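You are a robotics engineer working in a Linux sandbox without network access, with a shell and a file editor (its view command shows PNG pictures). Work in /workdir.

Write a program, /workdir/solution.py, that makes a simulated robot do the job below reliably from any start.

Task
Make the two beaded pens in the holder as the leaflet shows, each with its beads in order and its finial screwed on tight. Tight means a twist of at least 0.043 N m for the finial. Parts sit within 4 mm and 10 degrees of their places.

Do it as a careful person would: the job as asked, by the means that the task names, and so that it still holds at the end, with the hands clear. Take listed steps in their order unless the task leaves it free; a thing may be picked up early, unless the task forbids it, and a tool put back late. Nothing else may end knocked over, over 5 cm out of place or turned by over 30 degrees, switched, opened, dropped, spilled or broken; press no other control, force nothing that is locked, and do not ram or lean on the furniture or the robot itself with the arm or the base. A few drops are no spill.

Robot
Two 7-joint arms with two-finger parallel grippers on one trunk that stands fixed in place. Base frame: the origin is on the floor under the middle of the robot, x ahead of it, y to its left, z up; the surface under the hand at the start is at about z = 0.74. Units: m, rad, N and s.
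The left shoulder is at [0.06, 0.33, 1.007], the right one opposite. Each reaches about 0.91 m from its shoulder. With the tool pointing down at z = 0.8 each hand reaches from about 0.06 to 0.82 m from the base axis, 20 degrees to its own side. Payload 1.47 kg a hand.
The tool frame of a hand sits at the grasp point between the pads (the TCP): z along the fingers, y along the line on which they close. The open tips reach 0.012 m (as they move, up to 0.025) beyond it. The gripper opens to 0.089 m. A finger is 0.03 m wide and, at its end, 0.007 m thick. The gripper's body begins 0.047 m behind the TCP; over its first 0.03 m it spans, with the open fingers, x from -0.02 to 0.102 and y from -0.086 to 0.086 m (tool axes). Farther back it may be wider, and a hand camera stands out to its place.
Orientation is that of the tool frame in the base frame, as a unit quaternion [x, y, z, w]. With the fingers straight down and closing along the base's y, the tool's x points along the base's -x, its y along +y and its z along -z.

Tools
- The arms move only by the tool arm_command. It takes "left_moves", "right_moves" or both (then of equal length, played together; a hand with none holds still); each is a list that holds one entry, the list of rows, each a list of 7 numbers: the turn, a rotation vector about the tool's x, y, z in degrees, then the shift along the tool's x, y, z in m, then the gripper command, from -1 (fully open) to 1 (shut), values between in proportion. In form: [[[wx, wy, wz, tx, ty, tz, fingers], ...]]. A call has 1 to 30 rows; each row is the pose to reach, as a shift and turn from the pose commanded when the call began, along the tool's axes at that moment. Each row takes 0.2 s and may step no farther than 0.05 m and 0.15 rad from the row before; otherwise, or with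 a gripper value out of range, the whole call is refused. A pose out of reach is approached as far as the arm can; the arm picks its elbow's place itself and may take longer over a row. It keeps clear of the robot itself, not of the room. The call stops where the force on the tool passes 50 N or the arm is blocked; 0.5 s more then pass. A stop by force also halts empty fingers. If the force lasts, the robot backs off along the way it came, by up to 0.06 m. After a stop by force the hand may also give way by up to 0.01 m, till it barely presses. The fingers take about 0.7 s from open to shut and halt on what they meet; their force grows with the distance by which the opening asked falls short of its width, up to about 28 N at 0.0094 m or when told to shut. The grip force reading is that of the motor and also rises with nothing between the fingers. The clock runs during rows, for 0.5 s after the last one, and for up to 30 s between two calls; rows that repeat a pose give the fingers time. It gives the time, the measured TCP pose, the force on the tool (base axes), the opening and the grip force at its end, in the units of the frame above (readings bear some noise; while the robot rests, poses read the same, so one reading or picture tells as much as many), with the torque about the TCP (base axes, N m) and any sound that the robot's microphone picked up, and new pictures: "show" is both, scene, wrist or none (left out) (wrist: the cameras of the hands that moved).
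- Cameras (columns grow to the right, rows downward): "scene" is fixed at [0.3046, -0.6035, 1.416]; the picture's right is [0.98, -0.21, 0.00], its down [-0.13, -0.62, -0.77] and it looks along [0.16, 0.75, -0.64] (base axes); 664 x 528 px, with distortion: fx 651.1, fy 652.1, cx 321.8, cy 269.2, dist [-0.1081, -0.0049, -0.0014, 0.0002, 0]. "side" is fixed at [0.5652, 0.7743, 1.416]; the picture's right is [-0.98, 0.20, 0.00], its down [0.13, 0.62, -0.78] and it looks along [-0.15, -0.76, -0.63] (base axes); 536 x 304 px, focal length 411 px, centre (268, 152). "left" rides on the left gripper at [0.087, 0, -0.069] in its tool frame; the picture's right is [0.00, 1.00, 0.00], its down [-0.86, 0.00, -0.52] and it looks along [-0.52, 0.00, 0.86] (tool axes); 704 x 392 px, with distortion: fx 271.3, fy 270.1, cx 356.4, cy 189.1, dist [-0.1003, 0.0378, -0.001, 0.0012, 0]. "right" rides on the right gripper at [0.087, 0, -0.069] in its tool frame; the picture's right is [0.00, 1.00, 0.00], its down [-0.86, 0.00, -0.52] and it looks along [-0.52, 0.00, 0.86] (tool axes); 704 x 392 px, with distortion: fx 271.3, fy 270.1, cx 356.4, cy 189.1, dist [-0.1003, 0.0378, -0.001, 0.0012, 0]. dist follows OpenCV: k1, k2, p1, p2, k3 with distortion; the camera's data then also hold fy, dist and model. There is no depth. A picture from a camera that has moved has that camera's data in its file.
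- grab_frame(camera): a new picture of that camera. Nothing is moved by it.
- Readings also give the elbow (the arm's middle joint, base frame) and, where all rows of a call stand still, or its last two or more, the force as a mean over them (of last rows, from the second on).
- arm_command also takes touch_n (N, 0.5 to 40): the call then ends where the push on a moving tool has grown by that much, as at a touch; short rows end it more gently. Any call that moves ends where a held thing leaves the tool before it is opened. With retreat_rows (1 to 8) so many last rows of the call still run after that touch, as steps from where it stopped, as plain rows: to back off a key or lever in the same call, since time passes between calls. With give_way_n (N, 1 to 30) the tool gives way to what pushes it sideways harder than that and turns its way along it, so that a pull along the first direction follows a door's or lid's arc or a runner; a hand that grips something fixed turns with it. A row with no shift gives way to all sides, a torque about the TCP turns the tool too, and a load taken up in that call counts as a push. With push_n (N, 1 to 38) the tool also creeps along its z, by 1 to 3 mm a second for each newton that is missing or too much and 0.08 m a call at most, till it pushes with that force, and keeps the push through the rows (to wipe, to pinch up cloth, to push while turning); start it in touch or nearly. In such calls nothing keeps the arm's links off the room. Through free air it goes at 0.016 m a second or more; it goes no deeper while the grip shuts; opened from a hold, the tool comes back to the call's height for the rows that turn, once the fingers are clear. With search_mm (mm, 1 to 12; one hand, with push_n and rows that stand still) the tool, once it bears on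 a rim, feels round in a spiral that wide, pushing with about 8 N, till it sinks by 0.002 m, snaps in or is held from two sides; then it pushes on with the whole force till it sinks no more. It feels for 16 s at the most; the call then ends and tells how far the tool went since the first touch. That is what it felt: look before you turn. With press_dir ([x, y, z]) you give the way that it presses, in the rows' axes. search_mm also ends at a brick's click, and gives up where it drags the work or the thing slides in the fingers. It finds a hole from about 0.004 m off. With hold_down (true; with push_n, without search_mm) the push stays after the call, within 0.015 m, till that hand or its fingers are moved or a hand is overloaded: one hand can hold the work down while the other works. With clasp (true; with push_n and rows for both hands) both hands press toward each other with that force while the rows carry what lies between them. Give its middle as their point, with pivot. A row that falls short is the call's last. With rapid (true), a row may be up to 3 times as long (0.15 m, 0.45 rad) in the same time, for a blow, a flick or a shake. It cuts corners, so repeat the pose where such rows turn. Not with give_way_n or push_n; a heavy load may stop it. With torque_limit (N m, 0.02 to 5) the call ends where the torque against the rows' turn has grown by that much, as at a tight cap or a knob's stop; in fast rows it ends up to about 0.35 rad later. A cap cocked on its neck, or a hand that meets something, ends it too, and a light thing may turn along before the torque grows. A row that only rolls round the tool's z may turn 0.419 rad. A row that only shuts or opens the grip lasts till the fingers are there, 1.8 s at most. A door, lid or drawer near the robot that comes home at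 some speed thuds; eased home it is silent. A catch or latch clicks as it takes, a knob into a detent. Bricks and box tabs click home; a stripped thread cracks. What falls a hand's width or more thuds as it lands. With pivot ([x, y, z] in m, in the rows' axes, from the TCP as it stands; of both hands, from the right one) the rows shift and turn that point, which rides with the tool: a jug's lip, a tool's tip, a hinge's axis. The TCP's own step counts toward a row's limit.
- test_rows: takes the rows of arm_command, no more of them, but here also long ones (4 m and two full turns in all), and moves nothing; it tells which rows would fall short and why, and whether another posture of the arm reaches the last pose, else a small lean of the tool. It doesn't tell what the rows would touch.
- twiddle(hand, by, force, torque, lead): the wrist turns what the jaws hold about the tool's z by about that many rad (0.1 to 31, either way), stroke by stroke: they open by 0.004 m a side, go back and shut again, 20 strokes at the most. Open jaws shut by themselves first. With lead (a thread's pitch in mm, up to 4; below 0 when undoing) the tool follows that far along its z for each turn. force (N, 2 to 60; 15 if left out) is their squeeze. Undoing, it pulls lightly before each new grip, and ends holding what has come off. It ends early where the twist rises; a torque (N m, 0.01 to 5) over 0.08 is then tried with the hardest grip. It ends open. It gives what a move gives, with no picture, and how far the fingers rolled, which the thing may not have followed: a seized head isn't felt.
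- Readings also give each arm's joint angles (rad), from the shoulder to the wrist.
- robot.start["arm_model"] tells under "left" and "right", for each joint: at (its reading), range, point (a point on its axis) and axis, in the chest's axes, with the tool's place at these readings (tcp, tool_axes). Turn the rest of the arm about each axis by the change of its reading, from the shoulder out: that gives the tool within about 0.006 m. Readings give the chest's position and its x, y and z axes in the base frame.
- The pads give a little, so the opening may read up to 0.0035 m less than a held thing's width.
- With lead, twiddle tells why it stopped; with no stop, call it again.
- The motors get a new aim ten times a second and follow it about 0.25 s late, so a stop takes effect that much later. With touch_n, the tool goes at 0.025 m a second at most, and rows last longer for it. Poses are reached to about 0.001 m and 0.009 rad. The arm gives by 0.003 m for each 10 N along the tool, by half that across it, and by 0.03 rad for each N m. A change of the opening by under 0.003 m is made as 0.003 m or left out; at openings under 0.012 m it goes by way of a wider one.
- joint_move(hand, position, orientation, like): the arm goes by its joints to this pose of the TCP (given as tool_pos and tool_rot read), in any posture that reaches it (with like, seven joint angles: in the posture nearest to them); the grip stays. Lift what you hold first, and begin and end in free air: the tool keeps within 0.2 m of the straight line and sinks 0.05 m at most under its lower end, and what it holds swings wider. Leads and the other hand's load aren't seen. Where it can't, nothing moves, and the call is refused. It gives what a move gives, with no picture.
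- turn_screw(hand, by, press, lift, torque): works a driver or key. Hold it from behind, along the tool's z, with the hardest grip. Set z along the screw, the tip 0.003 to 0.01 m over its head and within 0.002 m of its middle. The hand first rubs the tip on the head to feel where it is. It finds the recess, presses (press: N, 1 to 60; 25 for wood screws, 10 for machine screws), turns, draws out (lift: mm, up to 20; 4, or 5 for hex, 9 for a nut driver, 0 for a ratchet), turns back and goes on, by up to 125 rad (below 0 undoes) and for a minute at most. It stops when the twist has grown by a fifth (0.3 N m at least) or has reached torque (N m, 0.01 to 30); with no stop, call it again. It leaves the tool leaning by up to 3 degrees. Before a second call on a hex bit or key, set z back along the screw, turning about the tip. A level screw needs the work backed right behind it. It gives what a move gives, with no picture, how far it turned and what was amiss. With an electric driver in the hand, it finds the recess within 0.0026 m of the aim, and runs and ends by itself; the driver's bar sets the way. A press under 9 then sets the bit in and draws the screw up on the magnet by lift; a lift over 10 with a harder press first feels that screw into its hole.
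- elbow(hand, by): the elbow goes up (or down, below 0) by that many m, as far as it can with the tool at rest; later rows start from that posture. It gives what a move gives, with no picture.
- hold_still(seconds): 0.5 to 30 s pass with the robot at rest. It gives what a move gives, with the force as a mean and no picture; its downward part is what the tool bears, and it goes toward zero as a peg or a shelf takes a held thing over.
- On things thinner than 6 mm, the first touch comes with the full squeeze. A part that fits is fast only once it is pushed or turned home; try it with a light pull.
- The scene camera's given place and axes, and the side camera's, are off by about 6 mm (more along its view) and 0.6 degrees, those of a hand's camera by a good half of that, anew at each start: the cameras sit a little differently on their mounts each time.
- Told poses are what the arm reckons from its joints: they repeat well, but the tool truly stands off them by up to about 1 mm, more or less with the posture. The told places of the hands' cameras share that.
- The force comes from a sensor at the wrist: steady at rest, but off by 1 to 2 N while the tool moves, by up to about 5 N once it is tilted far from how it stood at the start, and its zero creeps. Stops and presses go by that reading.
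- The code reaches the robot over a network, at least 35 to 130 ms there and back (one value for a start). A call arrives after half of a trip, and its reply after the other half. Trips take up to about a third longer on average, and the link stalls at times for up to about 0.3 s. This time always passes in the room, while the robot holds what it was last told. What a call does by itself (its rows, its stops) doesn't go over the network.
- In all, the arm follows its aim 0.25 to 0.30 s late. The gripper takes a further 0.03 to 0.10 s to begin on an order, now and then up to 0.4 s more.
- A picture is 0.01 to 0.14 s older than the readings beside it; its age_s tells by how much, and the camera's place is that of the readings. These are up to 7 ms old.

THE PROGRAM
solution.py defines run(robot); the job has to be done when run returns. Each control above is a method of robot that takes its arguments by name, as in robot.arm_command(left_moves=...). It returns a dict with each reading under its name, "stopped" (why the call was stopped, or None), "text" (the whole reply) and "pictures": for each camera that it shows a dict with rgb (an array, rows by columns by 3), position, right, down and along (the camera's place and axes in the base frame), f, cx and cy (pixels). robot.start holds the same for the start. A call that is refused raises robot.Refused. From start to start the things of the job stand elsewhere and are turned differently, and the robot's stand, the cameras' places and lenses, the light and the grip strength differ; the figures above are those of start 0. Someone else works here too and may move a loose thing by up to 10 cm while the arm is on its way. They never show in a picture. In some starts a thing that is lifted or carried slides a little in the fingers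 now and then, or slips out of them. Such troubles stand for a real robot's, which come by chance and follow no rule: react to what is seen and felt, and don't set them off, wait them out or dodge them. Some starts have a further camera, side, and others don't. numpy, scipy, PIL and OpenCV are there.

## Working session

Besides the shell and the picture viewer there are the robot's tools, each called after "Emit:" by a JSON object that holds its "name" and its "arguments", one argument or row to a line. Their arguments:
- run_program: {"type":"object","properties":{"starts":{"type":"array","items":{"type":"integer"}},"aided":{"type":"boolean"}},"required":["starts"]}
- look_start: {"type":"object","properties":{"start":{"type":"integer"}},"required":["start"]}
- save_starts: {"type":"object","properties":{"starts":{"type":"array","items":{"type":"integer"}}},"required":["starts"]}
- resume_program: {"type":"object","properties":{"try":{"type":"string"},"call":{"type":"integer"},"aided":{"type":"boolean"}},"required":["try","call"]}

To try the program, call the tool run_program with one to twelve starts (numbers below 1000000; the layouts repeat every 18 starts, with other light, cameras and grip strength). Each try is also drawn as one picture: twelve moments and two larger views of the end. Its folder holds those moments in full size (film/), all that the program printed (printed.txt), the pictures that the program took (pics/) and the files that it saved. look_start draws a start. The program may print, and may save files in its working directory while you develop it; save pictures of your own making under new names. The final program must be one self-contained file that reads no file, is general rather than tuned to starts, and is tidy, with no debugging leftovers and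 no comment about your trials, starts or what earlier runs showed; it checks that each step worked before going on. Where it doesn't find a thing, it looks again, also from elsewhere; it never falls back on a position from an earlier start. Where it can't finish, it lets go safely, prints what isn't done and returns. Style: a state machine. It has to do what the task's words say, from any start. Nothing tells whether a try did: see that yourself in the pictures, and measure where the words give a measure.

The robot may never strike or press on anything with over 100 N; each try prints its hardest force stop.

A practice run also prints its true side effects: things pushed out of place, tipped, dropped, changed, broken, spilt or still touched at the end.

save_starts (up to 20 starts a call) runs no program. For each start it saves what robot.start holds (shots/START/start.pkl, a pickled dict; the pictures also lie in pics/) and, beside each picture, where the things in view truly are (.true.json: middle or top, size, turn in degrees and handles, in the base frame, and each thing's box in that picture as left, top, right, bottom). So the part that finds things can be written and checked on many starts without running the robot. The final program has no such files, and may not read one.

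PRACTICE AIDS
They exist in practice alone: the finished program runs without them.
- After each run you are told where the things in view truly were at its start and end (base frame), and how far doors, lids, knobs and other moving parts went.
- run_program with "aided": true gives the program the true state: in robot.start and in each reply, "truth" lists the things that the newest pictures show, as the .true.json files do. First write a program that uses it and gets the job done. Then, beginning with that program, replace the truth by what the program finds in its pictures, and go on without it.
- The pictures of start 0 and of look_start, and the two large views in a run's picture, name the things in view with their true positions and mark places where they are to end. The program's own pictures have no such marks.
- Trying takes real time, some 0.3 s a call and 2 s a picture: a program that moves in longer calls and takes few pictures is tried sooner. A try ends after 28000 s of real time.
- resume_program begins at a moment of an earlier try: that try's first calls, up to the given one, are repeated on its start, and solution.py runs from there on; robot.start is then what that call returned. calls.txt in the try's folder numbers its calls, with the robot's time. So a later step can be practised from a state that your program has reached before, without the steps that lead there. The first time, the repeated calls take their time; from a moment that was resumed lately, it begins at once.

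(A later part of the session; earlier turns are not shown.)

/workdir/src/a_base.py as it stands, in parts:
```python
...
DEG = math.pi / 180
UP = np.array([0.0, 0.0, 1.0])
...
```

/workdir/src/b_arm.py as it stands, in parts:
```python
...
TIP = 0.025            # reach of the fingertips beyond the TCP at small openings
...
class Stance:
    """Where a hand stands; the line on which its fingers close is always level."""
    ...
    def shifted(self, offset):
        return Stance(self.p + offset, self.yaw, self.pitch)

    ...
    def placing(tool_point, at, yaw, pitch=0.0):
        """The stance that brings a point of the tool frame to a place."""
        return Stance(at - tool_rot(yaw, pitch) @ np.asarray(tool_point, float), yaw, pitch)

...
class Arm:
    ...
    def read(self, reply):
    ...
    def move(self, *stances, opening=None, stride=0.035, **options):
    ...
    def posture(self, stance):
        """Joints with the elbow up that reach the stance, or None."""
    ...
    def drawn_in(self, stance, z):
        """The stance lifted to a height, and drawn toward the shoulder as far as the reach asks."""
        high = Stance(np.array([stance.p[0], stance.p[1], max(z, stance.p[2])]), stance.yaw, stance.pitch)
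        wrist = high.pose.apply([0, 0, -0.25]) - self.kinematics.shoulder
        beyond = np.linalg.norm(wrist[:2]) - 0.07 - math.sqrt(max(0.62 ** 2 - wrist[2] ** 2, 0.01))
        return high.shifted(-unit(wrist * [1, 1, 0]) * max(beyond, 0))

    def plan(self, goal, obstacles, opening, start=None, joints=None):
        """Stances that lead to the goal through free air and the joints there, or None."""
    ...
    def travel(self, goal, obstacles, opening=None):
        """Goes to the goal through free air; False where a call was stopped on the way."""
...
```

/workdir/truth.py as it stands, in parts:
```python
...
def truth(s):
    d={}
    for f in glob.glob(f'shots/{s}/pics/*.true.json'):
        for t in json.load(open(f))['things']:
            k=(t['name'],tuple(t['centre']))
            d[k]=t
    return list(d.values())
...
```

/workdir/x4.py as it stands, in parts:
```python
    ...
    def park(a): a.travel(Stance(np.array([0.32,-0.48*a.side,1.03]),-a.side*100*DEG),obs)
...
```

```bash
cd /workdir && cat src/b_arm.py
```

```text
# ---------------------------------------------------------------- the arms

FULL_OPENING = 0.089
TIP = 0.025            # reach of the fingertips beyond the TCP at small openings
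WRIST_ROLL = 2.7       # usable roll of the wrist to either side
CAMERA = Pose(np.array([0.0869, 0.0, -0.0694]), np.array([[0, -0.8558, -0.5173], [1, 0, 0], [0, -0.5173, 0.8558]]))


class Kinematics:
    def __init__(self, model, chest):
        self.at = np.array(model["at"], float)
        self.limits = np.array(model["range"], float)
        self.points = chest.apply(model["point"])
        self.axes = unit(np.array(model["axis"], float) @ chest.r.T)
        left, _, right = np.linalg.svd(np.array(model["tool_axes"], float).T)
        self.tool = chest @ Pose(np.array(model["tcp"], float), left @ right)
        self.shoulder = self.points[0]

    def forward(self, joints):
        """The tool's pose, a point on each joint's axis, and the axes."""
        rot, shift = np.eye(3), np.zeros(3)
        points, axes = np.empty((7, 3)), np.empty((7, 3))
        for i in range(7):
            points[i], axes[i] = rot @ self.points[i] + shift, rot @ self.axes[i]
            rot = rot @ turn(self.axes[i] * (joints[i] - self.at[i]))
            shift = points[i] - rot @ self.points[i]
        return Pose(rot @ self.tool.p + shift, rot @ self.tool.r), points, axes

    def solve(self, goal, joints, rounds=8):
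        """Least joint motion to the goal, as the controller does it; None where that fails."""
        joints = np.array(joints, float)
        for _ in range(rounds):
            pose, points, axes = self.forward(joints)
            error = np.concatenate([goal.p - pose.p, 0.3 * cv2.Rodrigues(goal.r @ pose.r.T)[0].ravel()])
            if error @ error < 1e-6:
                inside = np.all(joints > self.limits[:, 0] + 0.08) and np.all(joints < self.limits[:, 1] - 0.08)
                return joints if inside and joints[3] > 0.62 else None
            jacobian = np.vstack([np.cross(axes, pose.p - points).T, 0.3 * axes.T])
            step = jacobian.T @ np.linalg.solve(jacobian @ jacobian.T + 1e-4 * np.eye(6), error)
            joints += step * min(1.0, 0.4 / max(np.abs(step).max(), 1e-9))
        return None


@dataclass
class Stance:
    """Where a hand stands; the line on which its fingers close is always level."""
    p: np.ndarray
    yaw: float
    pitch: float = 0.0

    @property
    def pose(self):
        return Pose(self.p, tool_rot(self.yaw, self.pitch))

    def shifted(self, offset):
        return Stance(self.p + offset, self.yaw, self.pitch)

    def toward(self, other, share):
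        return Stance(self.p + share * (other.p - self.p), self.yaw + share * (other.yaw - self.yaw),
                      self.pitch + share * (other.pitch - self.pitch))

    def steps_to(self, other, stride=0.035, swing=0.13):
        angle = math.hypot(other.yaw - self.yaw, other.pitch - self.pitch)
        count = max(1, math.ceil(np.linalg.norm(other.p - self.p) / stride), math.ceil(angle / swing))
        return [self.toward(other, (i + 1) / count) for i in range(count)]

    @staticmethod
    def placing(tool_point, at, yaw, pitch=0.0):
        """The stance that brings a point of the tool frame to a place."""
        return Stance(at - tool_rot(yaw, pitch) @ np.asarray(tool_point, float), yaw, pitch)

    @staticmethod
    def of(pose):
        yaw = math.atan2(-pose.r[0, 1], pose.r[1, 1])
        fingers = about_z(-yaw) @ pose.r[:, 2]
        return Stance(pose.p, yaw, math.atan2(-fingers[0], -fingers[2]))


def tip_reach(opening):
    """How far the fingertips stand beyond the TCP; they swing on links of 55 mm."""
    return TIP - 0.055 + math.sqrt(0.055 ** 2 - (opening / 2 - 0.009) ** 2)


def gripper_boxes(opening):
    """The hand as boxes (low and high corners) in its tool frame."""
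    half, tip = opening / 2, tip_reach(opening)
    boxes = []
    for sign in (-1, 1):
        for inner, outer, back, front in ((0, 0.008, 0.022, 0), (0, 0.016, 0.036, 0.022), (0, 0.028, 0.075, 0.036)):
            ys = sorted([sign * (half + inner), sign * (half + outer)])
            boxes.append([[-0.016, ys[0], tip - back], [0.016, ys[1], tip - front]])
    wide = 0.05 + 0.41 * opening
    boxes += [[[-0.016, -wide, -0.09], [0.016, wide, -0.028]],
              [[-0.028, -0.052, -0.08], [0.028, 0.052, -0.047]],
              [[-0.04, -0.052, -0.2], [0.04, 0.052, -0.08]],
              [[-0.066, -0.026, -0.13], [-0.03, 0.026, -0.075]],
              [[0.066, -0.024, -0.108], [0.106, 0.024, -0.056]],
              [[0.03, -0.012, -0.135], [0.08, 0.012, -0.085]]]
    return np.array(boxes)


class Obstacles:
    """The table's top and balls (x, y, z, radius) that fill what stands on it."""

    def __init__(self, balls):
        self.balls = np.asarray(balls, float).reshape(-1, 4)

    def gap_to_hand(self, pose, opening):
        boxes = gripper_boxes(opening)
        local = (self.balls[:, :3] - pose.p) @ pose.r
        near = np.einsum("ij,ij->i", local, local) < 0.26 ** 2
        if not near.any():
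            return 0.05
        local = local[near, None]
        outside = np.maximum(np.maximum(boxes[:, 0] - local, local - boxes[:, 1]), 0)
        return float((np.sqrt((outside ** 2).sum(2)).min(1) - self.balls[near, 3]).min())

    def gap_to_balls(self, balls):
        if not len(balls) or not len(self.balls):
            return 0.05
        apart = np.linalg.norm(self.balls[:, None, :3] - balls[None, :, :3], axis=2)
        return float((apart - self.balls[:, 3:] - balls[None, :, 3]).min())

    def gap_to_arm(self, pose, points):
        flange = pose.apply([0, 0, -0.2])
        links = [points[3] + t * (points[5] - points[3]) for t in (0, 0.25, 0.5, 0.75, 1)] + [flange, pose.apply([0, 0, -0.25])]
        balls = np.column_stack([links, [0.065, 0.06, 0.06, 0.06, 0.065, 0.045, 0.05]])
        return min(self.gap_to_balls(balls), float((balls[:, 2] - balls[:, 3]).min()) - TABLE - 0.01)


def lowest_of_hand(pose, opening, first_box=0):
    boxes = gripper_boxes(opening)[first_box:]
    return pose.p[2] + float(np.minimum(boxes[:, 0] * pose.r[2], boxes[:, 1] * pose.r[2]).sum(1).min())


def with_hand(view, opening):
    """Adds the tool's pose to a hand camera's view and marks the fingers in it."""
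    view.tool = view.told @ CAMERA.inverse()
    for low, high in gripper_boxes(opening)[:6]:
        view.hide(view.tool.apply(box_corners(low, high)), grow=2)
    view.hide(view.tool.apply(box_corners([-0.016, -0.07, -0.06], [0.016, 0.07, -0.03])))
    return view


class Blocked(Exception):
    """A move through free air could not be made."""


class Arm:
    def __init__(self, robot, name):
        start = robot.start
        self.robot, self.name = robot, name
        self.side = 1 if name == "right" else -1
        chest = Pose(np.array(start["chest position"], float), np.array(start["chest axes"], float).T)
        self.kinematics = Kinematics(start["arm_model"][name], chest)
        self.mount = np.zeros(6)
        self.calibrated = False
        self.asked_opening = FULL_OPENING
        self.load = np.zeros((0, 4))
        self.read(start)
        self.aim = self.pose

    # -- readings

    def read(self, reply):
        name = self.name
        self.reply = reply
        self.pose = Pose(np.array(reply[name + "_tool_pos"], float), Rotation.from_quat(reply[name + "_tool_rot"]).as_matrix())
        self.joints = np.array(reply[name + "_joint angles"], float)
        self.force = np.array(reply[name + "_ft_force"], float)
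        self.torque = np.array(reply[name + "_wrist_torque"], float)
        self.opening = float(reply[name + "_grip_width"])
        self.stopped = reply["stopped"]

    @property
    def stance(self):
        return Stance.of(self.aim)

    def look(self):
        view = View(self.robot.grab_frame(camera=self.name)["pictures"][self.name], self.mount)
        return with_hand(view, self.opening)

    # -- moves

    def follow(self, poses, opening=None, **options):
        """Runs through the poses, one a row; False where a call was stopped."""
        if opening is not None:
            self.asked_opening = opening
        fingers = float(np.clip(1 - 2 * self.asked_opening / FULL_OPENING, -1, 1))
        for first in range(0, len(poses), 30):
            chunk = poses[first:first + 30]
            steps = [self.aim.inverse() @ pose for pose in chunk]
            rows = [[*map(float, rotvec(step.r) / DEG), *map(float, step.p), fingers] for step in steps]
            self.read(self.robot.arm_command(**{self.name + "_moves": [rows]}, **options))
            travelled = np.linalg.norm(steps[-1].p) > 0.004
            self.aim = chunk[-1]
            astray = np.linalg.norm(self.pose.p - self.aim.p) > 0.004 or np.linalg.norm(rotvec(self.pose.r.T @ self.aim.r)) > 0.03
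            if self.stopped or astray or "push_n" in options or "give_way_n" in options:
                self.aim = self.pose
            elif travelled and not options:
                self.aim = self.aim.toward(self.pose, 0.25)
            if self.stopped:
                return False
        return True

    def move(self, *stances, opening=None, stride=0.035, **options):
        here = self.stance
        offset = (stances[0].yaw - here.yaw) - wrap(stances[0].yaw - here.yaw)
        here = Stance(here.p, here.yaw + offset, here.pitch)
        poses = []
        for stance in stances:
            poses += [step.pose for step in here.steps_to(stance, stride)]
            here = stance
        return self.follow(poses, opening, **options)

    def set_opening(self, opening):
        return self.follow([self.aim], opening)

    # -- planning

    def roll(self, stance):
        """The wrist's roll from its middle, where the camera faces away from the shoulder."""
        offset = stance.p - self.kinematics.shoulder
        return wrap(stance.yaw - math.atan2(offset[1], offset[0]) - math.pi)

    def posture(self, stance):
        """Joints with the elbow up that reach the stance, or None."""
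        wrist = stance.pose.apply([0, 0, -0.25])
        offset = wrist - self.kinematics.shoulder
        azimuth = math.atan2(offset[1], offset[0])
        roll = wrap(stance.yaw - azimuth - math.pi)
        if np.linalg.norm(offset) > 0.73 or abs(roll) > WRIST_ROLL:
            return None
        joints = [self.side * azimuth, 0.5, 0, 1.7, 0, 1.0, -self.side * roll]
        for pitch in np.linspace(0, stance.pitch, 1 + math.ceil(abs(stance.pitch) / 0.3)):
            joints = self.kinematics.solve(Stance.placing([0, 0, -0.25], wrist, stance.yaw, pitch).pose, joints, rounds=20)
            if joints is None:
                return None
        return joints

    def clear_at(self, pose, joints, obstacles, opening, margin):
        load = np.column_stack([pose.apply(self.load[:, :3]), self.load[:, 3]])
        return (obstacles.gap_to_hand(pose, opening) >= margin and lowest_of_hand(pose, opening) >= TABLE + margin
                and obstacles.gap_to_balls(load) >= margin and np.all(load[:, 2] - load[:, 3] >= TABLE + margin)
                and obstacles.gap_to_arm(pose, self.kinematics.forward(joints)[1]) >= 0.005)

    def trace(self, stances, joints, obstacles, opening):
        """The joints at the end of the way through the stances, or None where it is out of reach or not clear."""
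        first, last = stances[0].p, stances[-1].p
        for before, after in zip(stances, stances[1:]):
            for step in before.steps_to(after, 0.015, 0.13):
                from_end = min(np.linalg.norm(step.p - first), np.linalg.norm(step.p - last))
                previous, joints = joints, self.kinematics.solve(step.pose, joints)
                if joints is None or np.abs(joints - previous).max() > 0.3:
                    return None
                if not self.clear_at(step.pose, joints, obstacles, opening, min(0.015, 0.001 + 0.25 * from_end)):
                    return None
        return joints

    def drawn_in(self, stance, z):
        """The stance lifted to a height, and drawn toward the shoulder as far as the reach asks."""
        high = Stance(np.array([stance.p[0], stance.p[1], max(z, stance.p[2])]), stance.yaw, stance.pitch)
        wrist = high.pose.apply([0, 0, -0.25]) - self.kinematics.shoulder
        beyond = np.linalg.norm(wrist[:2]) - 0.07 - math.sqrt(max(0.62 ** 2 - wrist[2] ** 2, 0.01))
        return high.shifted(-unit(wrist * [1, 1, 0]) * max(beyond, 0))

    def plan(self, goal, obstacles, opening, start=None, joints=None):
        """Stances that lead to the goal through free air and the joints there, or None."""
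        start = self.stance if start is None else start
        joints = self.joints if joints is None else joints
        nearest = start.yaw + wrap(goal.yaw - start.yaw)
        yaws = sorted((nearest + k * 2 * math.pi for k in (-1, 0, 1)),
                      key=lambda yaw: abs(joints[6] - self.side * (yaw - start.yaw)))[:2]
        for yaw in yaws:
            if abs(joints[6] - self.side * (yaw - start.yaw)) > 4.4:
                continue
            end = Stance(goal.p, yaw, goal.pitch)
            ways = [[start, end]]
            for z in (0.87, 0.97, 1.03):
                up, down = self.drawn_in(start, z), self.drawn_in(end, z)
                ways += [[start, up, end], [start, down, end], [start, up, down, end]]
            level_up, level_down = (self.drawn_in(Stance(stance.p, stance.yaw), 1.0) for stance in (start, end))
            ways.append([start, self.drawn_in(start, 0.95), level_up, level_down, self.drawn_in(end, 0.95), end])
            for way in ways:
                arrival = self.trace(way, joints, obstacles, opening)
                if arrival is not None:
                    return way, arrival
        return None

    def travel(self, goal, obstacles, opening=None):
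        """Goes to the goal through free air; False where a call was stopped on the way."""
        wider = self.opening if opening is None else max(opening, self.opening)
        plan = self.plan(goal, obstacles, wider)
        wanted = self.posture(goal)
        if plan is None or (wanted is not None and np.abs(plan[1] - wanted).max() > 1.0):
            if not self.change_posture(goal, obstacles, wider):
                return False
            plan = self.plan(goal, obstacles, wider)
        if plan is None:
            raise Blocked(f"no clear way for the {self.name} hand")
        return self.move(*plan[0], opening=opening)

    def change_posture(self, goal, obstacles, opening):
        """Rises, then swings by the joints to stand high over the goal with the elbow up; False if stopped."""
        height = 1.06 if len(self.load) > 3 else 1.01
        here = self.stance
        for high in (self.drawn_in(goal, height), self.drawn_in(Stance(goal.p, goal.yaw), height)):
            wanted = self.posture(high)
            if wanted is None or self.plan(goal, obstacles, opening, high, wanted) is None:
                continue
            for above in (self.drawn_in(here, height), self.drawn_in(Stance(here.p, here.yaw), height)):
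                rise = self.plan(above, obstacles, opening)
                if rise is None:
                    continue
                sweep = np.linspace(rise[1], wanted, 30)
                if not all(self.clear_at(self.kinematics.forward(q)[0], q, obstacles, opening, 0.03) for q in sweep):
                    continue
                if not self.move(*rise[0]):
                    return False
                try:
                    self.read(self.robot.joint_move(hand=self.name, position=high.p.tolist(), like=wanted.tolist(),
                                                    orientation=Rotation.from_matrix(high.pose.r).as_quat().tolist()))
                except self.robot.Refused:
                    continue
                self.aim = high.pose if np.linalg.norm(self.pose.p - high.p) < 0.003 else self.pose
                return not self.stopped
        return True
```

```bash
cd /workdir && cat src/c_holder.py src/d_leaflet.py
```

```text
# ---------------------------------------------------------------- fitting models to edges

def loop_samples(view, loop, step, trim=2.0):
    """Points along a convex loop as (ends, share), with their pixels and outward normals."""
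    corners = view.project(loop)
    ends, shares = [], []
    for i in range(len(loop)):
        j = (i + 1) % len(loop)
        length = max(np.linalg.norm(corners[j] - corners[i]), 1e-6)
        count = max(int((length - 2 * trim) / step), 1)
        margin = min(trim / length, 0.4)
        ends += [(i, j)] * count
        shares += list(margin + (1 - 2 * margin) * (np.arange(count) + 0.5) / count)
    ends, shares = np.array(ends), np.array(shares)[:, None]
    points = between(loop, ends, shares)
    pixels = view.project(points)
    along = unit(view.project(points + 0.01 * (loop[ends[:, 1]] - loop[ends[:, 0]])) - pixels)
    normals = np.stack([along[:, 1], -along[:, 0]], 1)
    normals *= np.sign(((pixels - corners.mean(0)) * normals).sum(1))[:, None]
    return ends, shares, pixels, normals


def between(points, ends, shares):
    return points[ends[:, 0]] * (1 - shares) + points[ends[:, 1]] * shares


def silhouette(view, points):
    return cv2.convexHull(view.project(points).astype(np.float32), returnPoints=False).ravel()


def steepest_fall(view, feature, pixels, normals, reach):
    """Along each normal: where the feature falls most steeply, and how steeply."""
    steps = np.arange(-reach - 2, reach + 2.01, 0.5)
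    profile = view.sample(pixels[:, None] + normals[:, None] * steps[:, None], feature)
    fall = -2 * ndimage.gaussian_filter1d(profile, 1.5, axis=1, order=1)[:, 3:-3]
    best = fall.argmax(1)
    at, rows = np.clip(best, 1, fall.shape[1] - 2), np.arange(len(pixels))
    before, peak, after = fall[rows, at - 1], fall[rows, at], fall[rows, at + 1]
    offset = steps[3:-3][at] + 0.5 * np.clip(0.5 * (before - after) / np.minimum(before - 2 * peak + after, -1e-6), -1, 1)
    return offset, np.where(best == at, peak, 0)


class EdgeSet:
    """Edges found in a view along one loop of a model's points."""

    def __init__(self, view, points, loop, feature, reach, least, step=2.0, trim=2.0):
        ends, shares, pixels, normals = loop_samples(view, points[loop], step, trim)
        offset, steepness = steepest_fall(view, feature, pixels, normals, reach)
        found = pixels + normals * offset[:, None]
        visible = view.sees(pixels) & view.sees(found + 1.5 * normals) & view.sees(found - 1.5 * normals)
        keep = visible & (steepness > least)
        self.view, self.visible = view, int(visible.sum())
        self.ends, self.shares, self.found, self.normals = loop[ends][keep], shares[keep], found[keep], normals[keep]

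    def errors(self, points):
        return ((self.view.project(between(points, self.ends, self.shares)) - self.found) * self.normals).sum(1)

    def agreeing(self, points, within=1.0):
        return int((np.abs(self.errors(points)) < within).sum())


def level_grid(centre, half_x, half_y, cell, z):
    xs = centre[0] + np.arange(-half_x, half_x, cell)
    ys = centre[1] + np.arange(-half_y, half_y, cell)
    return np.stack(np.broadcast_arrays(xs[:, None], ys[None, :], z), -1)


# ---------------------------------------------------------------- the holder

HOLDER_WIDTH, HOLDER_LENGTH, HOLDER_HEIGHT = 0.044, 0.140, 0.056
HOLE_SPACING, HOLE_WIDTH = 0.080, 0.0115
HOLDER_BOX = box_corners([-HOLDER_WIDTH / 2, -HOLDER_LENGTH / 2, 0], [HOLDER_WIDTH / 2, HOLDER_LENGTH / 2, HOLDER_HEIGHT])
HOLES = {"right": np.array([0, -HOLE_SPACING / 2, HOLDER_HEIGHT]), "left": np.array([0, HOLE_SPACING / 2, HOLDER_HEIGHT])}
HOLE_RIM = HOLE_WIDTH / 2 * np.array([[-1, -1, 0], [1, -1, 0], [1, 1, 0], [-1, 1, 0]])
HOLDER_POINTS = np.vstack([HOLDER_BOX] + [middle + HOLE_RIM for middle in HOLES.values()])


def upright_pose(x, y, z, yaw):
    return Pose(np.array([x, y, z], float), about_z(yaw))


def yaw_of(pose):
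    return math.atan2(pose.r[1, 0], pose.r[0, 0])


def woodiness(view):
    """How much warmer than the table each pixel is, from 0 to 1."""
    red, green, blue = np.moveaxis(np.log(cv2.GaussianBlur(view.rgb, (0, 0), 1.0) + 12), 2, 0)
    table = view.project(level_grid([0.5, -0.05], 0.15, 0.3, 0.02, TABLE))
    usual = np.median(view.sample(table, red - blue)[view.sees(table)])
    return np.clip((red - blue - usual - 0.2) / 0.25, 0, 1) * (green > blue)


def find_holder(views):
    """The holder's rough pose, from where the views agree on a wooden top of its size, and how well they agree."""
    cell = 0.003
    grid = level_grid([0.57, -0.05], 0.33, 0.5, cell, TABLE + HOLDER_HEIGHT)
    votes, seen = np.zeros(grid.shape[:2], np.float32), np.full(grid.shape[:2], 0.3, np.float32)
    for view in views:
        pixels = view.project(grid)
        visible = view.sees(pixels)
        votes += view.sample(pixels, woodiness(view).astype(np.float32)) * visible
        seen += visible
    votes = (votes / seen) ** 2
    offsets = np.stack(np.broadcast_arrays(np.arange(-40, 41)[:, None], np.arange(-40, 41)[None, :], 0), -1) * cell
    best = (-1.0, None)
    for yaw in np.arange(-45, 46, 3) * DEG:
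        local = np.abs(offsets @ about_z(yaw))
        beyond = np.maximum(local[..., 0] - HOLDER_WIDTH / 2, local[..., 1] - HOLDER_LENGTH / 2)
        inside, around = beyond < 0, (beyond > 0.003) & (beyond < 0.025)
        match = cv2.filter2D(votes, -1, (inside / inside.sum() - around / around.sum()).astype(np.float32))
        at = np.unravel_index(match.argmax(), match.shape)
        if match[at] > best[0]:
            best = (float(match[at]), upright_pose(*grid[at][:2], TABLE, yaw))
    return best[1], best[0]


def holder_edges(view, holder, reach, holes):
    points = holder.apply(HOLDER_POINTS)
    warmth = view.rgb[..., 0] - view.rgb[..., 2]
    edges = [EdgeSet(view, points, silhouette(view, points[:8]), warmth, reach, 3, step=5)]
    if reach < 7:
        dark = -view.rgb.mean(2)
        edges += [EdgeSet(view, points, 8 + 4 * k + np.arange(4), dark, reach, 3, step=1.5)
                  for k, side in enumerate(HOLES) if side in holes]
    return edges


def fit_holder(views, holder, mount=None, holes=tuple(HOLES), reaches=(14, 10, 6, 4, 3, 2)):
    """The holder's pose, and the share of its edges that agree; with a mount, that camera's mount is fitted too."""
    x = np.concatenate([holder.p, [yaw_of(holder)], [] if mount is None else mount])
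    level = TABLE if mount is not None else holder.p[2]

    def place(values):
        if mount is not None:
            for view in views:
                view.set_mount(values[4:])
        return upright_pose(*values[:4])

    def errors(values):
        points = place(values).apply(HOLDER_POINTS)
        priors = [np.full(25, (values[2] - level) / 0.002), values[4:7] / 0.004, values[7:] / 0.008]
        return np.concatenate([edge.errors(points) for edge in edges] + priors)

    for reach in reaches:
        pose = place(x)
        edges = [edge for view in views for edge in holder_edges(view, pose, reach, holes)]
        x = least_squares(errors, x, loss="soft_l1", f_scale=0.5, x_scale=1e-3, max_nfev=12).x
    points = place(x).apply(HOLDER_POINTS)
    share = sum(edge.agreeing(points, 1.2) for edge in edges) / max(sum(edge.visible for edge in edges), 50)
    return upright_pose(*x[:4]), x[4:], share


# ---------------------------------------------------------------- the leaflet, as something to keep clear of

LEAFLET_WIDTH, LEAFLET_HEIGHT = 0.42, 0.297
LEAFLET_SLOPE = np.array([0.453, 0.0, 0.891])


def leaflet_points(leaflet, across, up):
    """Points of the board; its frame lies in the middle of its foot, with x to its back."""
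    across, up = np.broadcast_arrays(np.asarray(across, float), np.asarray(up, float))
    return leaflet.apply(across[..., None] * [0, 1, 0] + up[..., None] * LEAFLET_SLOPE)


def leaflet_corners(leaflet, extra=0.0):
    half = LEAFLET_WIDTH / 2 + extra
    return leaflet_points(leaflet, [-half, half, half, -half], [-extra, -extra, LEAFLET_HEIGHT + extra, LEAFLET_HEIGHT + extra])


def print_density(view):
    """Where thin dark marks lie close together on a light ground, from 0 to 1."""
    grey = np.log(cv2.GaussianBlur(view.rgb.mean(2), (0, 0), 0.7) + 10)
    ground = cv2.morphologyEx(grey, cv2.MORPH_CLOSE, np.ones((9, 9), np.uint8))
    marks = (ground - grey > 0.1) & (ground > np.median(grey) - 0.3)
    return np.clip(cv2.GaussianBlur(marks.astype(np.float32), (0, 0), 6) / 0.15, 0, 1)


def find_leaflet(views, holder):
    """The board's pose, from where the views agree on print inside a light outline of its size."""
    cell, gap = 0.006, 0.008
    across = np.arange(-0.5, 0.5, cell)
    up = np.concatenate([[-gap, gap], np.linspace(0.02, 0.27, 8), [LEAFLET_HEIGHT - gap, LEAFLET_HEIGHT + gap]])
    half = round(LEAFLET_WIDTH / 2 / cell)
    window = np.ones(2 * half + 1) / (2 * half + 1)
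    layers = [np.dstack([np.log(cv2.GaussianBlur(view.rgb[..., 0], (0, 0), 1.5) + 10), print_density(view),
                         np.where(view.hidden > 0, 0, 1).astype(np.float32)]) for view in views]
    best = (-np.inf, None)
    for yaw in np.arange(-24, 25, 2) * DEG:
        for back in np.arange(0.1, 0.33, cell):
            leaflet = upright_pose(*(holder.p + back * heading(yaw)), yaw)
            grid = leaflet_points(leaflet, across[:, None], up[None, :])
            score = 0
            for view, layer in zip(views, layers):
                light, marks, seen = np.moveaxis(view.sample(view.project(grid), layer), 2, 0)
                light[seen < 0.99] = np.nan
                foot, top = (np.nan_to_num(np.clip(light[:, i] - light[:, j], -0.25, 0.25)) for i, j in ((1, 0), (-2, -1)))
                sides = np.nan_to_num(np.clip(np.roll(light, -2, 0) - np.roll(light, 2, 0), -0.25, 0.25))[:, 2:-2].mean(1)
                printed = ((marks - 0.3) * seen)[:, 2:-2].mean(1)
                score = score + np.convolve(1.5 * foot + top + 0.5 * printed, window, "same")
                score = score + 0.7 * (np.roll(sides, half) - np.roll(sides, -half))
            at = half + int(score[half:-half].argmax())
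            if score[at] > best[0]:
                best = (score[at], upright_pose(*leaflet.apply([0, across[at], 0]), yaw))
    return best[1]
```

```bash
cd /workdir && cat x_common.py x4.py dev.py truth.py build.sh
```

```text
import pickle
LOG=[]
def keep(view,tag,**k):
    LOG.append(dict(tag=tag,rgb=view.rgb.astype(np.uint8),told=(view.told.p,view.told.r),pose=(view.pose.p,view.pose.r),focal=view.focal,centre=view.centre,dist=view.dist,hidden=view.hidden>0,**k))
    return view
def dump(): pickle.dump(LOG,open('log.pkl','wb'))
class Spy:
    """wraps the robot, keeps the truth"""
    def __init__(s,r):
        s._r=r; s.start=r.start; s.Refused=r.Refused; s.truth={}; s.clock=0; s.note(r.start)
    def note(s,rep):
        s.clock=rep.get('clock',s.clock)
        if rep.get('truth'):
            s.latest=rep['truth']
            for t in rep['truth']:
                if t['name']!='finial': s.truth[t['name']]=t
    def __getattr__(s,n):
        def f(**k):
            if n=='joint_move': print('   [joint_move]',np.round(k['like'],2))
            rep=getattr(s._r,n)(**k); s.note(rep); s.last=rep
            if rep.get('stopped'): print('   [%s stopped: %s]'%(n,rep['stopped']))
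            return rep
        return f
def mm(v): return np.round(np.asarray(v)*1000,1)

def holder_balls(holder):
    xs=np.linspace(-0.018,0.018,7); ys=np.linspace(-0.066,0.066,21); zs=np.linspace(0.004,0.052,8)
    P=np.array([[x,y,z] for x in xs for y in ys for z in zs if abs(x)>0.017 or abs(y)>0.065 or z>0.051])
    return np.column_stack([holder.apply(P),np.full(len(P),0.0055)])
def leaflet_balls(lf):
    P=leaflet_points(lf,np.arange(-0.21,0.211,0.02)[:,None],np.arange(0,0.3,0.02)[None,:]).reshape(-1,3)+lf.r[:,0]*0.008
    return np.column_stack([P,np.full(len(P),0.02)])
def viewing(target,yaw,pitch,dist,aside=(0,-0.1)):
    return Stance.placing(CAMERA.apply(dist*unit([*aside,1])),target,yaw,pitch)
def calibrate(arm,holder,obs):
    views=[]
    off=holder.p-arm.kinematics.shoulder; az=math.atan2(off[1],off[0])
    for roll,dist,pitch,aside in ((-140,0.17,0,(0,-0.05)),(-60,0.26,0,(0.35,-0.15)),(20,0.17,10,(-0.2,-0.05)),(80,0.24,0,(-0.3,-0.2)),(140,0.19,-10,(0.2,-0.1))):
        g=viewing(holder.apply([0,0,HOLDER_HEIGHT]),az+math.pi-arm.side*roll*DEG,pitch*DEG,dist,aside)
        g=arm.drawn_in(g,0)
        try: arm.travel(g,obs)
        except Blocked as e: print(e,roll); continue
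        views.append(keep(arm.look(),'cal'+arm.name,arm=arm.name,tool=(arm.pose.p,arm.pose.r),joints=arm.joints))
    h,m,q=fit_holder(views,holder,np.zeros(6))
    print(arm.name,'holder',mm(h.p),round(yaw_of(h)/DEG,2),'mount',mm(m),round(q,2),len(views))
    arm.mount=m
    return h,views
def run(robot):
    robot=Spy(robot)
    try: job(robot)
    finally: dump()
def job(robot):
    st=robot.start
    V=[with_hand(View(p),st[c+'_grip_width']) if c in('left','right') else View(p) for c,p in st['pictures'].items()]
    holder,_=find_holder(V[:3]); lf=find_leaflet(V[:3],holder)
    arms={n:Arm(robot,n) for n in ('left','right')}
    fixed=[holder_balls(holder),leaflet_balls(lf)]
    obs=Obstacles(np.vstack(fixed))
    def park(a): a.travel(Stance(np.array([0.32,-0.48*a.side,1.03]),-a.side*100*DEG),obs)
    park(arms['right'])
    for hand,name,side in (('left','pink pen barrel','left'),('right','teal pen barrel','right')):
        a=arms[hand]
        holder,_=calibrate(a,holder,obs)
        t=robot.truth[name]; d=heading((t['yaw']+180)*DEG)
        shoulder=np.array(t['centre'])+d*0.0045; shoulder[2]=TABLE+0.0055
        yaw=t['yaw']*DEG; al=30*DEG
        corner=np.array([0.015,0,TIP])
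        at=shoulder-d*0.007; at[2]=TABLE+0.0015
        g=Stance.placing(corner,at,yaw,-al)
        a.travel(g.shifted(UP*0.05),obs,opening=0.03)
        keep(a.look(),'penhover',arm=hand)
        a.move(g.shifted(UP*0.008)); a.move(g,stride=0.002,touch_n=4)
        print('down',mm(a.pose.p-g.p),a.force)
        a.set_opening(0); print('grip',a.opening,a.reply[hand+'_finger_force'],a.force)
        keep(a.look(),'pengrip',arm=hand)
        inhand=g.pose.inverse()@Pose(shoulder,np.stack([-UP,np.cross(d,-UP),d],1))
        a.move(g.shifted(UP*0.06)); print('lift',a.opening)
        keep(a.look(),'penlift',arm=hand)
        a.load=np.column_stack([inhand.apply([[0,0,z] for z in np.arange(-0.075,0.07,0.01)]),np.full(15,0.006)])
        hole=holder.apply(HOLES[side])
        for yy in (180,90*a.side*-1+180*0,):
            hov=Stance.placing(inhand.apply([0,0,-0.078]),hole+UP*0.015,yaw_of(holder)+yy*DEG,math.pi/2-al)
            pl=a.plan(hov,obs,0.011)
            print(yy,pl and (len(pl[0]),np.round(pl[1],2)))
            if pl: break
        a.move(*pl[0]); a.move(hov); print('hover',a.joints,a.force,mm(a.pose.p-hov.p))
        keep(a.look(),'penover',arm=hand,inhand=(inhand.p,inhand.r),holder=(holder.p,holder.r),truth=robot.latest)
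        for depth in (-0.002,0.008,0.014,0.02,0.03,0.04):
            ok=a.move(hov.shifted(-UP*(0.015+depth)),stride=0.002,touch_n=6)
            print(depth,ok,mm(a.pose.p-hov.p),a.force,a.torque)
            if not ok: break
        keep(a.look(),'penin',arm=hand)
        a.load=np.zeros((0,4))
        a.set_opening(0.03)
        keep(a.look(),'penfree',arm=hand); print(robot.truth[name])
        s=a.stance; a.move(s.shifted(-s.pose.r[:,2]*0.06))
        keep(a.look(),'penback',arm=hand)
        fixed.append(np.array([[*(hole+UP*z),0.011] for z in np.arange(0,0.105,0.007)]))
        obs=Obstacles(np.vstack(fixed))
        if hand=='left': park(a)
    ORDER=[('green cube bead','right'),('red round bead','left'),('black disc bead','right'),('white disc bead','left'),('blue round bead','right'),('orange hexagon bead','left'),('teal disc bead','right'),('pink disc bead','left'),('purple hexagon bead','right'),('yellow cube bead','left'),(0,'left'),(1,'right')]
    HT={'cube':0.014,'round':0.014,'disc':0.008,'hexagon':0.015,'finial':0.015}
    fins=[t for t in st['truth'] if t['name']=='finial']
    top={'left':0.828,'right':0.828}
    cur=arms['right']
    for name,side in ORDER:
        t=robot.truth[name] if isinstance(name,str) else fins[name]
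        kind=t['name'].split()[1] if isinstance(name,str) else 'finial'
        c=np.array([*t['centre'][:2],TABLE+0.0015])
        yaws={'cube':t['yaw']+45+np.arange(4)*90,'hexagon':t['yaw']+90+np.arange(6)*60}.get(kind,np.arange(0,360,20))
        others=[[*u['centre'],0.011] for n,u in robot.truth.items() if n!=name and 'bead' in n]
        ob2=Obstacles(np.vstack(fixed+[others]))
        C=[]
        for a in arms.values():
            for y in yaws:
                g=Stance.placing([0,0,TIP],c,y*DEG)
                if a.posture(g) is None or a.posture(g.shifted(UP*0.045)) is None: continue
                C.append((min(min(ob2.gap_to_hand(g.shifted(UP*z).pose,0.032) for z in (0,0.02,0.045)),0.015)+0.003*(a is cur)-0.001*abs(a.roll(g)),a,g))
        q,a,g=max(C,key=lambda c:c[0])
        if a is not cur: park(cur); cur=a
        hand=a.name
        a.travel(g.shifted(UP*0.045),obs,opening=0.032)
        keep(a.look(),'hover',arm=hand,t=t)
        a.move(g.shifted(UP*0.006)); a.move(g,stride=0.002,touch_n=4)
        a.set_opening(0); print(t['name'],hand,round(q,3),'grip',a.opening,a.reply[hand+'_finger_force'],a.force)
        a.move(g.shifted(UP*0.045))
        keep(a.look(),'lift',arm=hand,t=t)
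        tip=holder.apply(HOLES[side]); tip[2]=0.893
        y=(-180 if hand=='right' else 180)*DEG
        hov=Stance.placing([0,0,TIP+0.0015],tip+UP*0.018,y)
        a.travel(hov,obs); a.move(hov)
        keep(a.look(),'over',arm=hand,t=t,tip=tip,truth=robot.latest)
        a.move(hov.shifted(-UP*0.015))
        end=0.893-top[side]-0.0015
        for depth in ((0.002,0.005,0.009,end) if kind!='finial' else (0.001,0.002,0.003,0.004,0.005)):
            ok=a.move(hov.shifted(-UP*(0.018+depth)),stride=0.001 if depth<0.01 else 0.004,touch_n=3)
            print('  ',round(depth,4),ok,mm(a.pose.p-hov.p+UP*0.018),a.force,a.opening)
            if not ok: break
        keep(a.look(),'in',arm=hand,t=t,tip=tip,truth=robot.latest)
        if kind=='finial':
            print(robot.last['text'][-300:])
            for k in range(4):
                r=robot.twiddle(hand=hand,by=8,force=15,torque=0.06,lead=0.5); a.read(r); a.aim=a.pose
                print(mm(a.pose.p-hov.p+UP*0.018),a.force,a.torque,a.opening,r['text'].split('elbow')[-1])
                keep(a.look(),'twid',arm=hand,t=t,tip=tip,truth=robot.latest)
                print([u for u in robot.latest if u['name']=='finial' and u['centre'][2]>0.8])
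        else:
            a.set_opening(a.opening+0.012)
        s=a.stance; a.move(Stance(np.array([*s.p[:2],hov.p[2]]),s.yaw),opening=0.032)
        keep(a.look(),'after',arm=hand,t=t,tip=tip,truth=robot.latest)
        if kind!='finial': print('  ',robot.truth[name]['centre'],robot.truth[name]['yaw'],robot.truth[name]['tilt'])
        top[side]+=HT[kind]
    print(robot.clock)
import glob,pickle,sys,time,os,json
for _f in sorted(glob.glob('/workdir/src/[a-y]_*.py')): exec(compile(open(_f).read(),_f,'exec'))
from truth import *
def start_views(st):
    return [with_hand(View(p),st[c+'_grip_width']) if c in('left','right') else View(p) for c,p in st['pictures'].items()]
def sheet(ims,cols,name='tmp/a.png'):
    h=max(i.shape[0] for i in ims); w=max(i.shape[1] for i in ims)
    ims=[np.pad(np.clip(i,0,255).astype(np.uint8),((0,h-i.shape[0]),(0,w-i.shape[1]),(0,0))) for i in ims]
    ims+=[ims[0]*0]*(-len(ims)%cols)
    cv2.imwrite(name,np.vstack([np.hstack(ims[i:i+cols]) for i in range(0,len(ims),cols)])[:,:,::-1])
def load(run):
    f=glob.glob(f'runs/{run}*/log.pkl') if isinstance(run,str) else glob.glob(f'runs/{run:03d}_*/log.pkl')
    L=pickle.load(open(f[0],'rb'))
    for l in L:
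        v=View.__new__(View); v.rgb=l['rgb'].astype(np.float32); v.told=Pose(*l['told']); v.pose=Pose(*l['pose'])
        v.focal,v.centre,v.dist,v.hidden=l['focal'],l['centre'],l['dist'],l['hidden'].astype(np.float32)
        v.tool=v.told@CAMERA.inverse(); l['view']=v
    return L
def crop(v,px,w=60,h=None,k=4):
    h=h or w; x,y=int(px[0]),int(px[1]); im=v.rgb if hasattr(v,'rgb') else v
    im=np.pad(im,((400,400),(400,400),(0,0)))[400+y-h//2:400+y+h//2,400+x-w//2:400+x+w//2]
    return cv2.resize(im,None,fx=k,fy=k,interpolation=cv2.INTER_CUBIC)
class Fake:
    class Refused(Exception): pass
    def __init__(s,n): s.start=start(n)
import json,glob,pickle,numpy as np
def truth(s):
    d={}
    for f in glob.glob(f'shots/{s}/pics/*.true.json'):
        for t in json.load(open(f))['things']:
            k=(t['name'],tuple(t['centre']))
            d[k]=t
    return list(d.values())
def start(s): return pickle.load(open(f'shots/{s}/start.pkl','rb'))
#!/bin/bash
# usage: build.sh extra files
cat src/[a-y]_*.py "$@" > solution.py
```

View /workdir/start0/pics/000_scene.png

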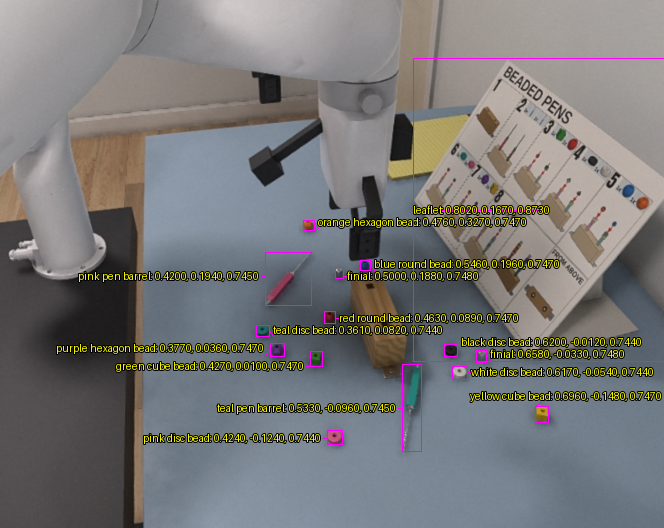

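```bash
cd /workdir && ls runs/008_start0 runs/008_start0/pics | head -80; cat runs/008_start0/printed.txt | tail -40; ls shots/0/pics; python -c "
from truth import *
for t in truth(0): print(t)
"
```

```text
runs/008_start0:
calls.txt
film
film.png
log.pkl
pics
printed.txt
solution.py

runs/008_start0/pics:
000_left.json
000_left.png
000_right.json
000_right.png
000_scene.json
000_scene.png
000_side.json
000_side.png
004_left.json
004_left.png
006_left.json
006_left.png
011_left.json
011_left.png
013_left.json
013_left.png
016_left.json
016_left.png
018_left.json
018_left.png
023_left.json
023_left.png
025_left.json
025_left.png
029_left.json
029_left.png
037_left.json
037_left.png
040_left.json
040_left.png
042_left.json
042_left.png
049_right.json
049_right.png
051_right.json
051_right.png
054_right.json
054_right.png
056_right.json
056_right.png
059_right.json
059_right.png
063_right.json
063_right.png
065_right.json
065_right.png
069_right.json
069_right.png
078_right.json
078_right.png
080_right.json
080_right.png
082_right.json
082_right.png
086_right.json
086_right.png
092_right.json
092_right.png
096_right.json
096_right.png
103_right.json
103_right.png
106_right.json
106_right.png
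0.014 True [  0.8   0.4 -28.6] [1.  0.5 1.2] [ 0.   -0.04  0.04]
0.02 True [  0.9   0.7 -34.6] [2.5 0.8 1.3] [ 0.01 -0.1   0.02]
0.03 True [  0.8   0.4 -44.7] [2.9 1.  1. ] [ 0.   -0.13  0.02]
0.04 True [  0.9   0.1 -54.9] [2.8 0.8 1.3] [ 0.01 -0.12  0.05]
{'name': 'pink pen barrel', 'centre': [0.525, 0.09, 0.82], 'size': [0.011, 0.011, 0.147], 'yaw': 0.0, 'tilt': 0, 'foot_top_z': [0.746, 0.893]}
   [joint_move] [-0.52 -0.62 -0.    2.41  0.    1.35 -1.92]
no clear way for the right hand -140
right holder [523.6  50.  739.6] 0.03 mount [-4.3  0.3  2.7 -3.4 -2.6  0.6] 0.87 4
down [ 0.  -0.1  0.2] [-0.3 -1.3  0. ]
grip 0.0112 28.3 [ 0.  -1.3  0.2]
lift 0.0112
180 (3, array([ 0.7 ,  0.23,  0.16,  2.28, -1.82,  0.76,  2.4 ]))
hover [ 0.705  0.229  0.155  2.276 -1.82   0.768  2.395] [ 0.2 -0.6  0.8] [ 0.3 -0.  -0.3]
-0.002 True [  0.7   0.2 -12.6] [ 0.1 -0.7  0.8] [0.06 0.13 0.1 ]
0.008 True [  0.1  -0.  -23.6] [ 0.1 -0.6  0.7] [0.06 0.13 0.08]
0.014 True [  0.3   0.1 -28.4] [ 0.2 -0.5  0.8] [0.05 0.14 0.08]
0.02 True [ -0.5   0.5 -34.9] [-1.9 -0.6  1.4] [0.07 0.25 0.1 ]
0.03 True [ -0.5   0.4 -44.6] [-2.5 -0.3  1.6] [0.06 0.25 0.09]
0.04 True [ -0.3   0.5 -55.1] [-2.1 -0.4  1.6] [0.09 0.24 0.14]
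{'name': 'teal pen barrel', 'centre': [0.525, 0.01, 0.82], 'size': [0.011, 0.011, 0.147], 'yaw': 1.0, 'tilt': 0, 'foot_top_z': [0.746, 0.893]}
green cube bead right 0.016 grip 0.014 28.1 [-0.1  0.   0.1]
   0.002 True [ 0.5 -0.3 -1.9] [ 0.1 -0.1  0. ] 0.014
   0.005 True [ 0.2 -0.2 -4.7] [-0.1 -0.2  0. ] 0.014
   0.009 True [ 0.6 -0.2 -9.4] [ 0.  -0.2  0.1] 0.014
   0.0635 True [ -0.1  -0.2 -64.2] [ 0.  -0.1 -0.1] 0.014
   [0.525, 0.009, 0.835] -135.0 0
Traceback (most recent call last):
  File "solution.py", line 732, in run
    try: job(robot)
         ~~~^^^^^^^
  File "solution.py", line 804, in job
    a.travel(g.shifted(UP*0.045),obs,opening=0.032)
    ~~~~~~~~^^^^^^^^^^^^^^^^^^^^^^^^^^^^^^^^^^^^^^^
  File "solution.py", line 446, in travel
    raise Blocked(f"no clear way for the {self.name} hand")
<run_path>.Blocked: no clear way for the right hand
000_left.json
000_left.png
000_left.true.json
000_right.json
000_right.png
000_right.true.json
000_scene.json
000_scene.png
000_scene.true.json
000_side.json
000_side.png
000_side.true.json
{'name': 'pink pen barrel', 'centre': [0.42, 0.194, 0.745], 'size': [0.011, 0.011, 0.147], 'yaw': -129.0, 'tilt': 90, 'foot_top_z': [0.74, 0.751], 'box': [187, 70, 292, 145]}
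{'name': 'red round bead', 'centre': [0.463, 0.089, 0.747], 'size': [0.015, 0.016, 0.014], 'yaw': 17.0, 'tilt': 0, 'foot_top_z': [0.74, 0.754], 'box': [168, 137, 182, 149]}
{'name': 'white disc bead', 'centre': [0.617, -0.054, 0.744], 'size': [0.018, 0.019, 0.008], 'yaw': 9.0, 'tilt': 0, 'foot_top_z': [0.74, 0.748], 'box': [121, 223, 135, 233]}
{'name': 'orange hexagon bead', 'centre': [0.476, 0.327, 0.747], 'size': [0.016, 0.019, 0.015], 'yaw': -93.0, 'tilt': 0, 'foot_top_z': [0.74, 0.755], 'box': [341, 143, 354, 158]}
{'name': 'pink disc bead', 'centre': [0.424, -0.124, 0.744], 'size': [0.018, 0.019, 0.008], 'yaw': 143.0, 'tilt': 0, 'foot_top_z': [0.74, 0.748], 'box': [-7, 107, 20, 123]}
{'name': 'yellow cube bead', 'centre': [0.696, -0.148, 0.747], 'size': [0.02, 0.02, 0.014], 'yaw': 20.0, 'tilt': 0, 'foot_top_z': [0.74, 0.754], 'box': [91, 255, 105, 267]}
{'name': 'teal pen barrel', 'centre': [0.533, -0.096, 0.745], 'size': [0.011, 0.011, 0.147], 'yaw': 65.0, 'tilt': 90, 'foot_top_z': [0.74, 0.751], 'box': [19, 168, 93, 196]}
{'name': 'green cube bead', 'centre': [0.427, 0.01, 0.747], 'size': [0.02, 0.02, 0.014], 'yaw': 23.0, 'tilt': 0, 'foot_top_z': [0.74, 0.754], 'box': [100, 111, 119, 127]}
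{'name': 'black disc bead', 'centre': [0.62, -0.012, 0.744], 'size': [0.018, 0.019, 0.008], 'yaw': 34.0, 'tilt': 0, 'foot_top_z': [0.74, 0.748], 'box': [145, 224, 158, 235]}
{'name': 'blue round bead', 'centre': [0.546, 0.196, 0.747], 'size': [0.015, 0.016, 0.014], 'yaw': 90.0, 'tilt': 0, 'foot_top_z': [0.74, 0.754], 'box': [255, 189, 266, 200]}
{'name': 'teal disc bead', 'centre': [0.361, 0.082, 0.744], 'size': [0.018, 0.019, 0.008], 'yaw': -134.0, 'tilt': 0, 'foot_top_z': [0.74, 0.748], 'box': [134, 55, 154, 73]}
{'name': 'purple hexagon bead', 'centre': [0.377, 0.036, 0.747], 'size': [0.016, 0.019, 0.015], 'yaw': -165.0, 'tilt': 0, 'foot_top_z': [0.74, 0.755], 'box': [101, 70, 121, 87]}
{'name': 'finial', 'centre': [0.5, 0.188, 0.748], 'size': [0.013, 0.013, 0.015], 'yaw': 13.0, 'tilt': 0, 'foot_top_z': [0.74, 0.755], 'box': [244, 161, 255, 172]}
{'name': 'finial', 'centre': [0.658, -0.033, 0.748], 'size': [0.013, 0.013, 0.015], 'yaw': -125.0, 'tilt': 0, 'foot_top_z': [0.74, 0.755], 'box': [143, 242, 154, 252]}
{'name': 'leaflet', 'centre': [0.802, 0.167, 0.873], 'size': [0.42, 0.193, 0.265], 'yaw': -85.0, 'tilt': 0, 'foot_top_z': [0.74, 1.005], 'box': [136, 256, 384, 397]}
```

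```bash
cd /workdir && python - <<'E'
s=open('x4.py').read()
old=s[s.index("        q,a,g=max(C,key"):s.index("        hand=a.name\n")]
new='''        C.sort(key=lambda c:-c[0])
        for q,a,g in C:
            up=g.shifted(UP*0.045); j=a.posture(up)
            hi=a.drawn_in(up,1.0); jh=a.posture(hi)
            if jh is not None and a.plan(up,obs,0.032,hi,jh) is not None: break
        print('choice',round(q,4),a.name,round(g.yaw/DEG))
        if a is not cur: park(cur); cur=a
'''
s=s.replace(old,new)
s=s.replace("a.travel(hov,obs); a.move(hov)","""for y in (y,y*0.75,y*0.5,-y*0.75,-y*0.5):
            hov=Stance.placing([0,0,TIP+0.0015],tip+UP*0.018,y)
            try: a.travel(hov,obs); break
            except Blocked: print('blocked',y)
        a.move(hov)""")
open('x4.py','w').write(s)
E
./build.sh x_common.py x4.py
```

```text
(no output)
```

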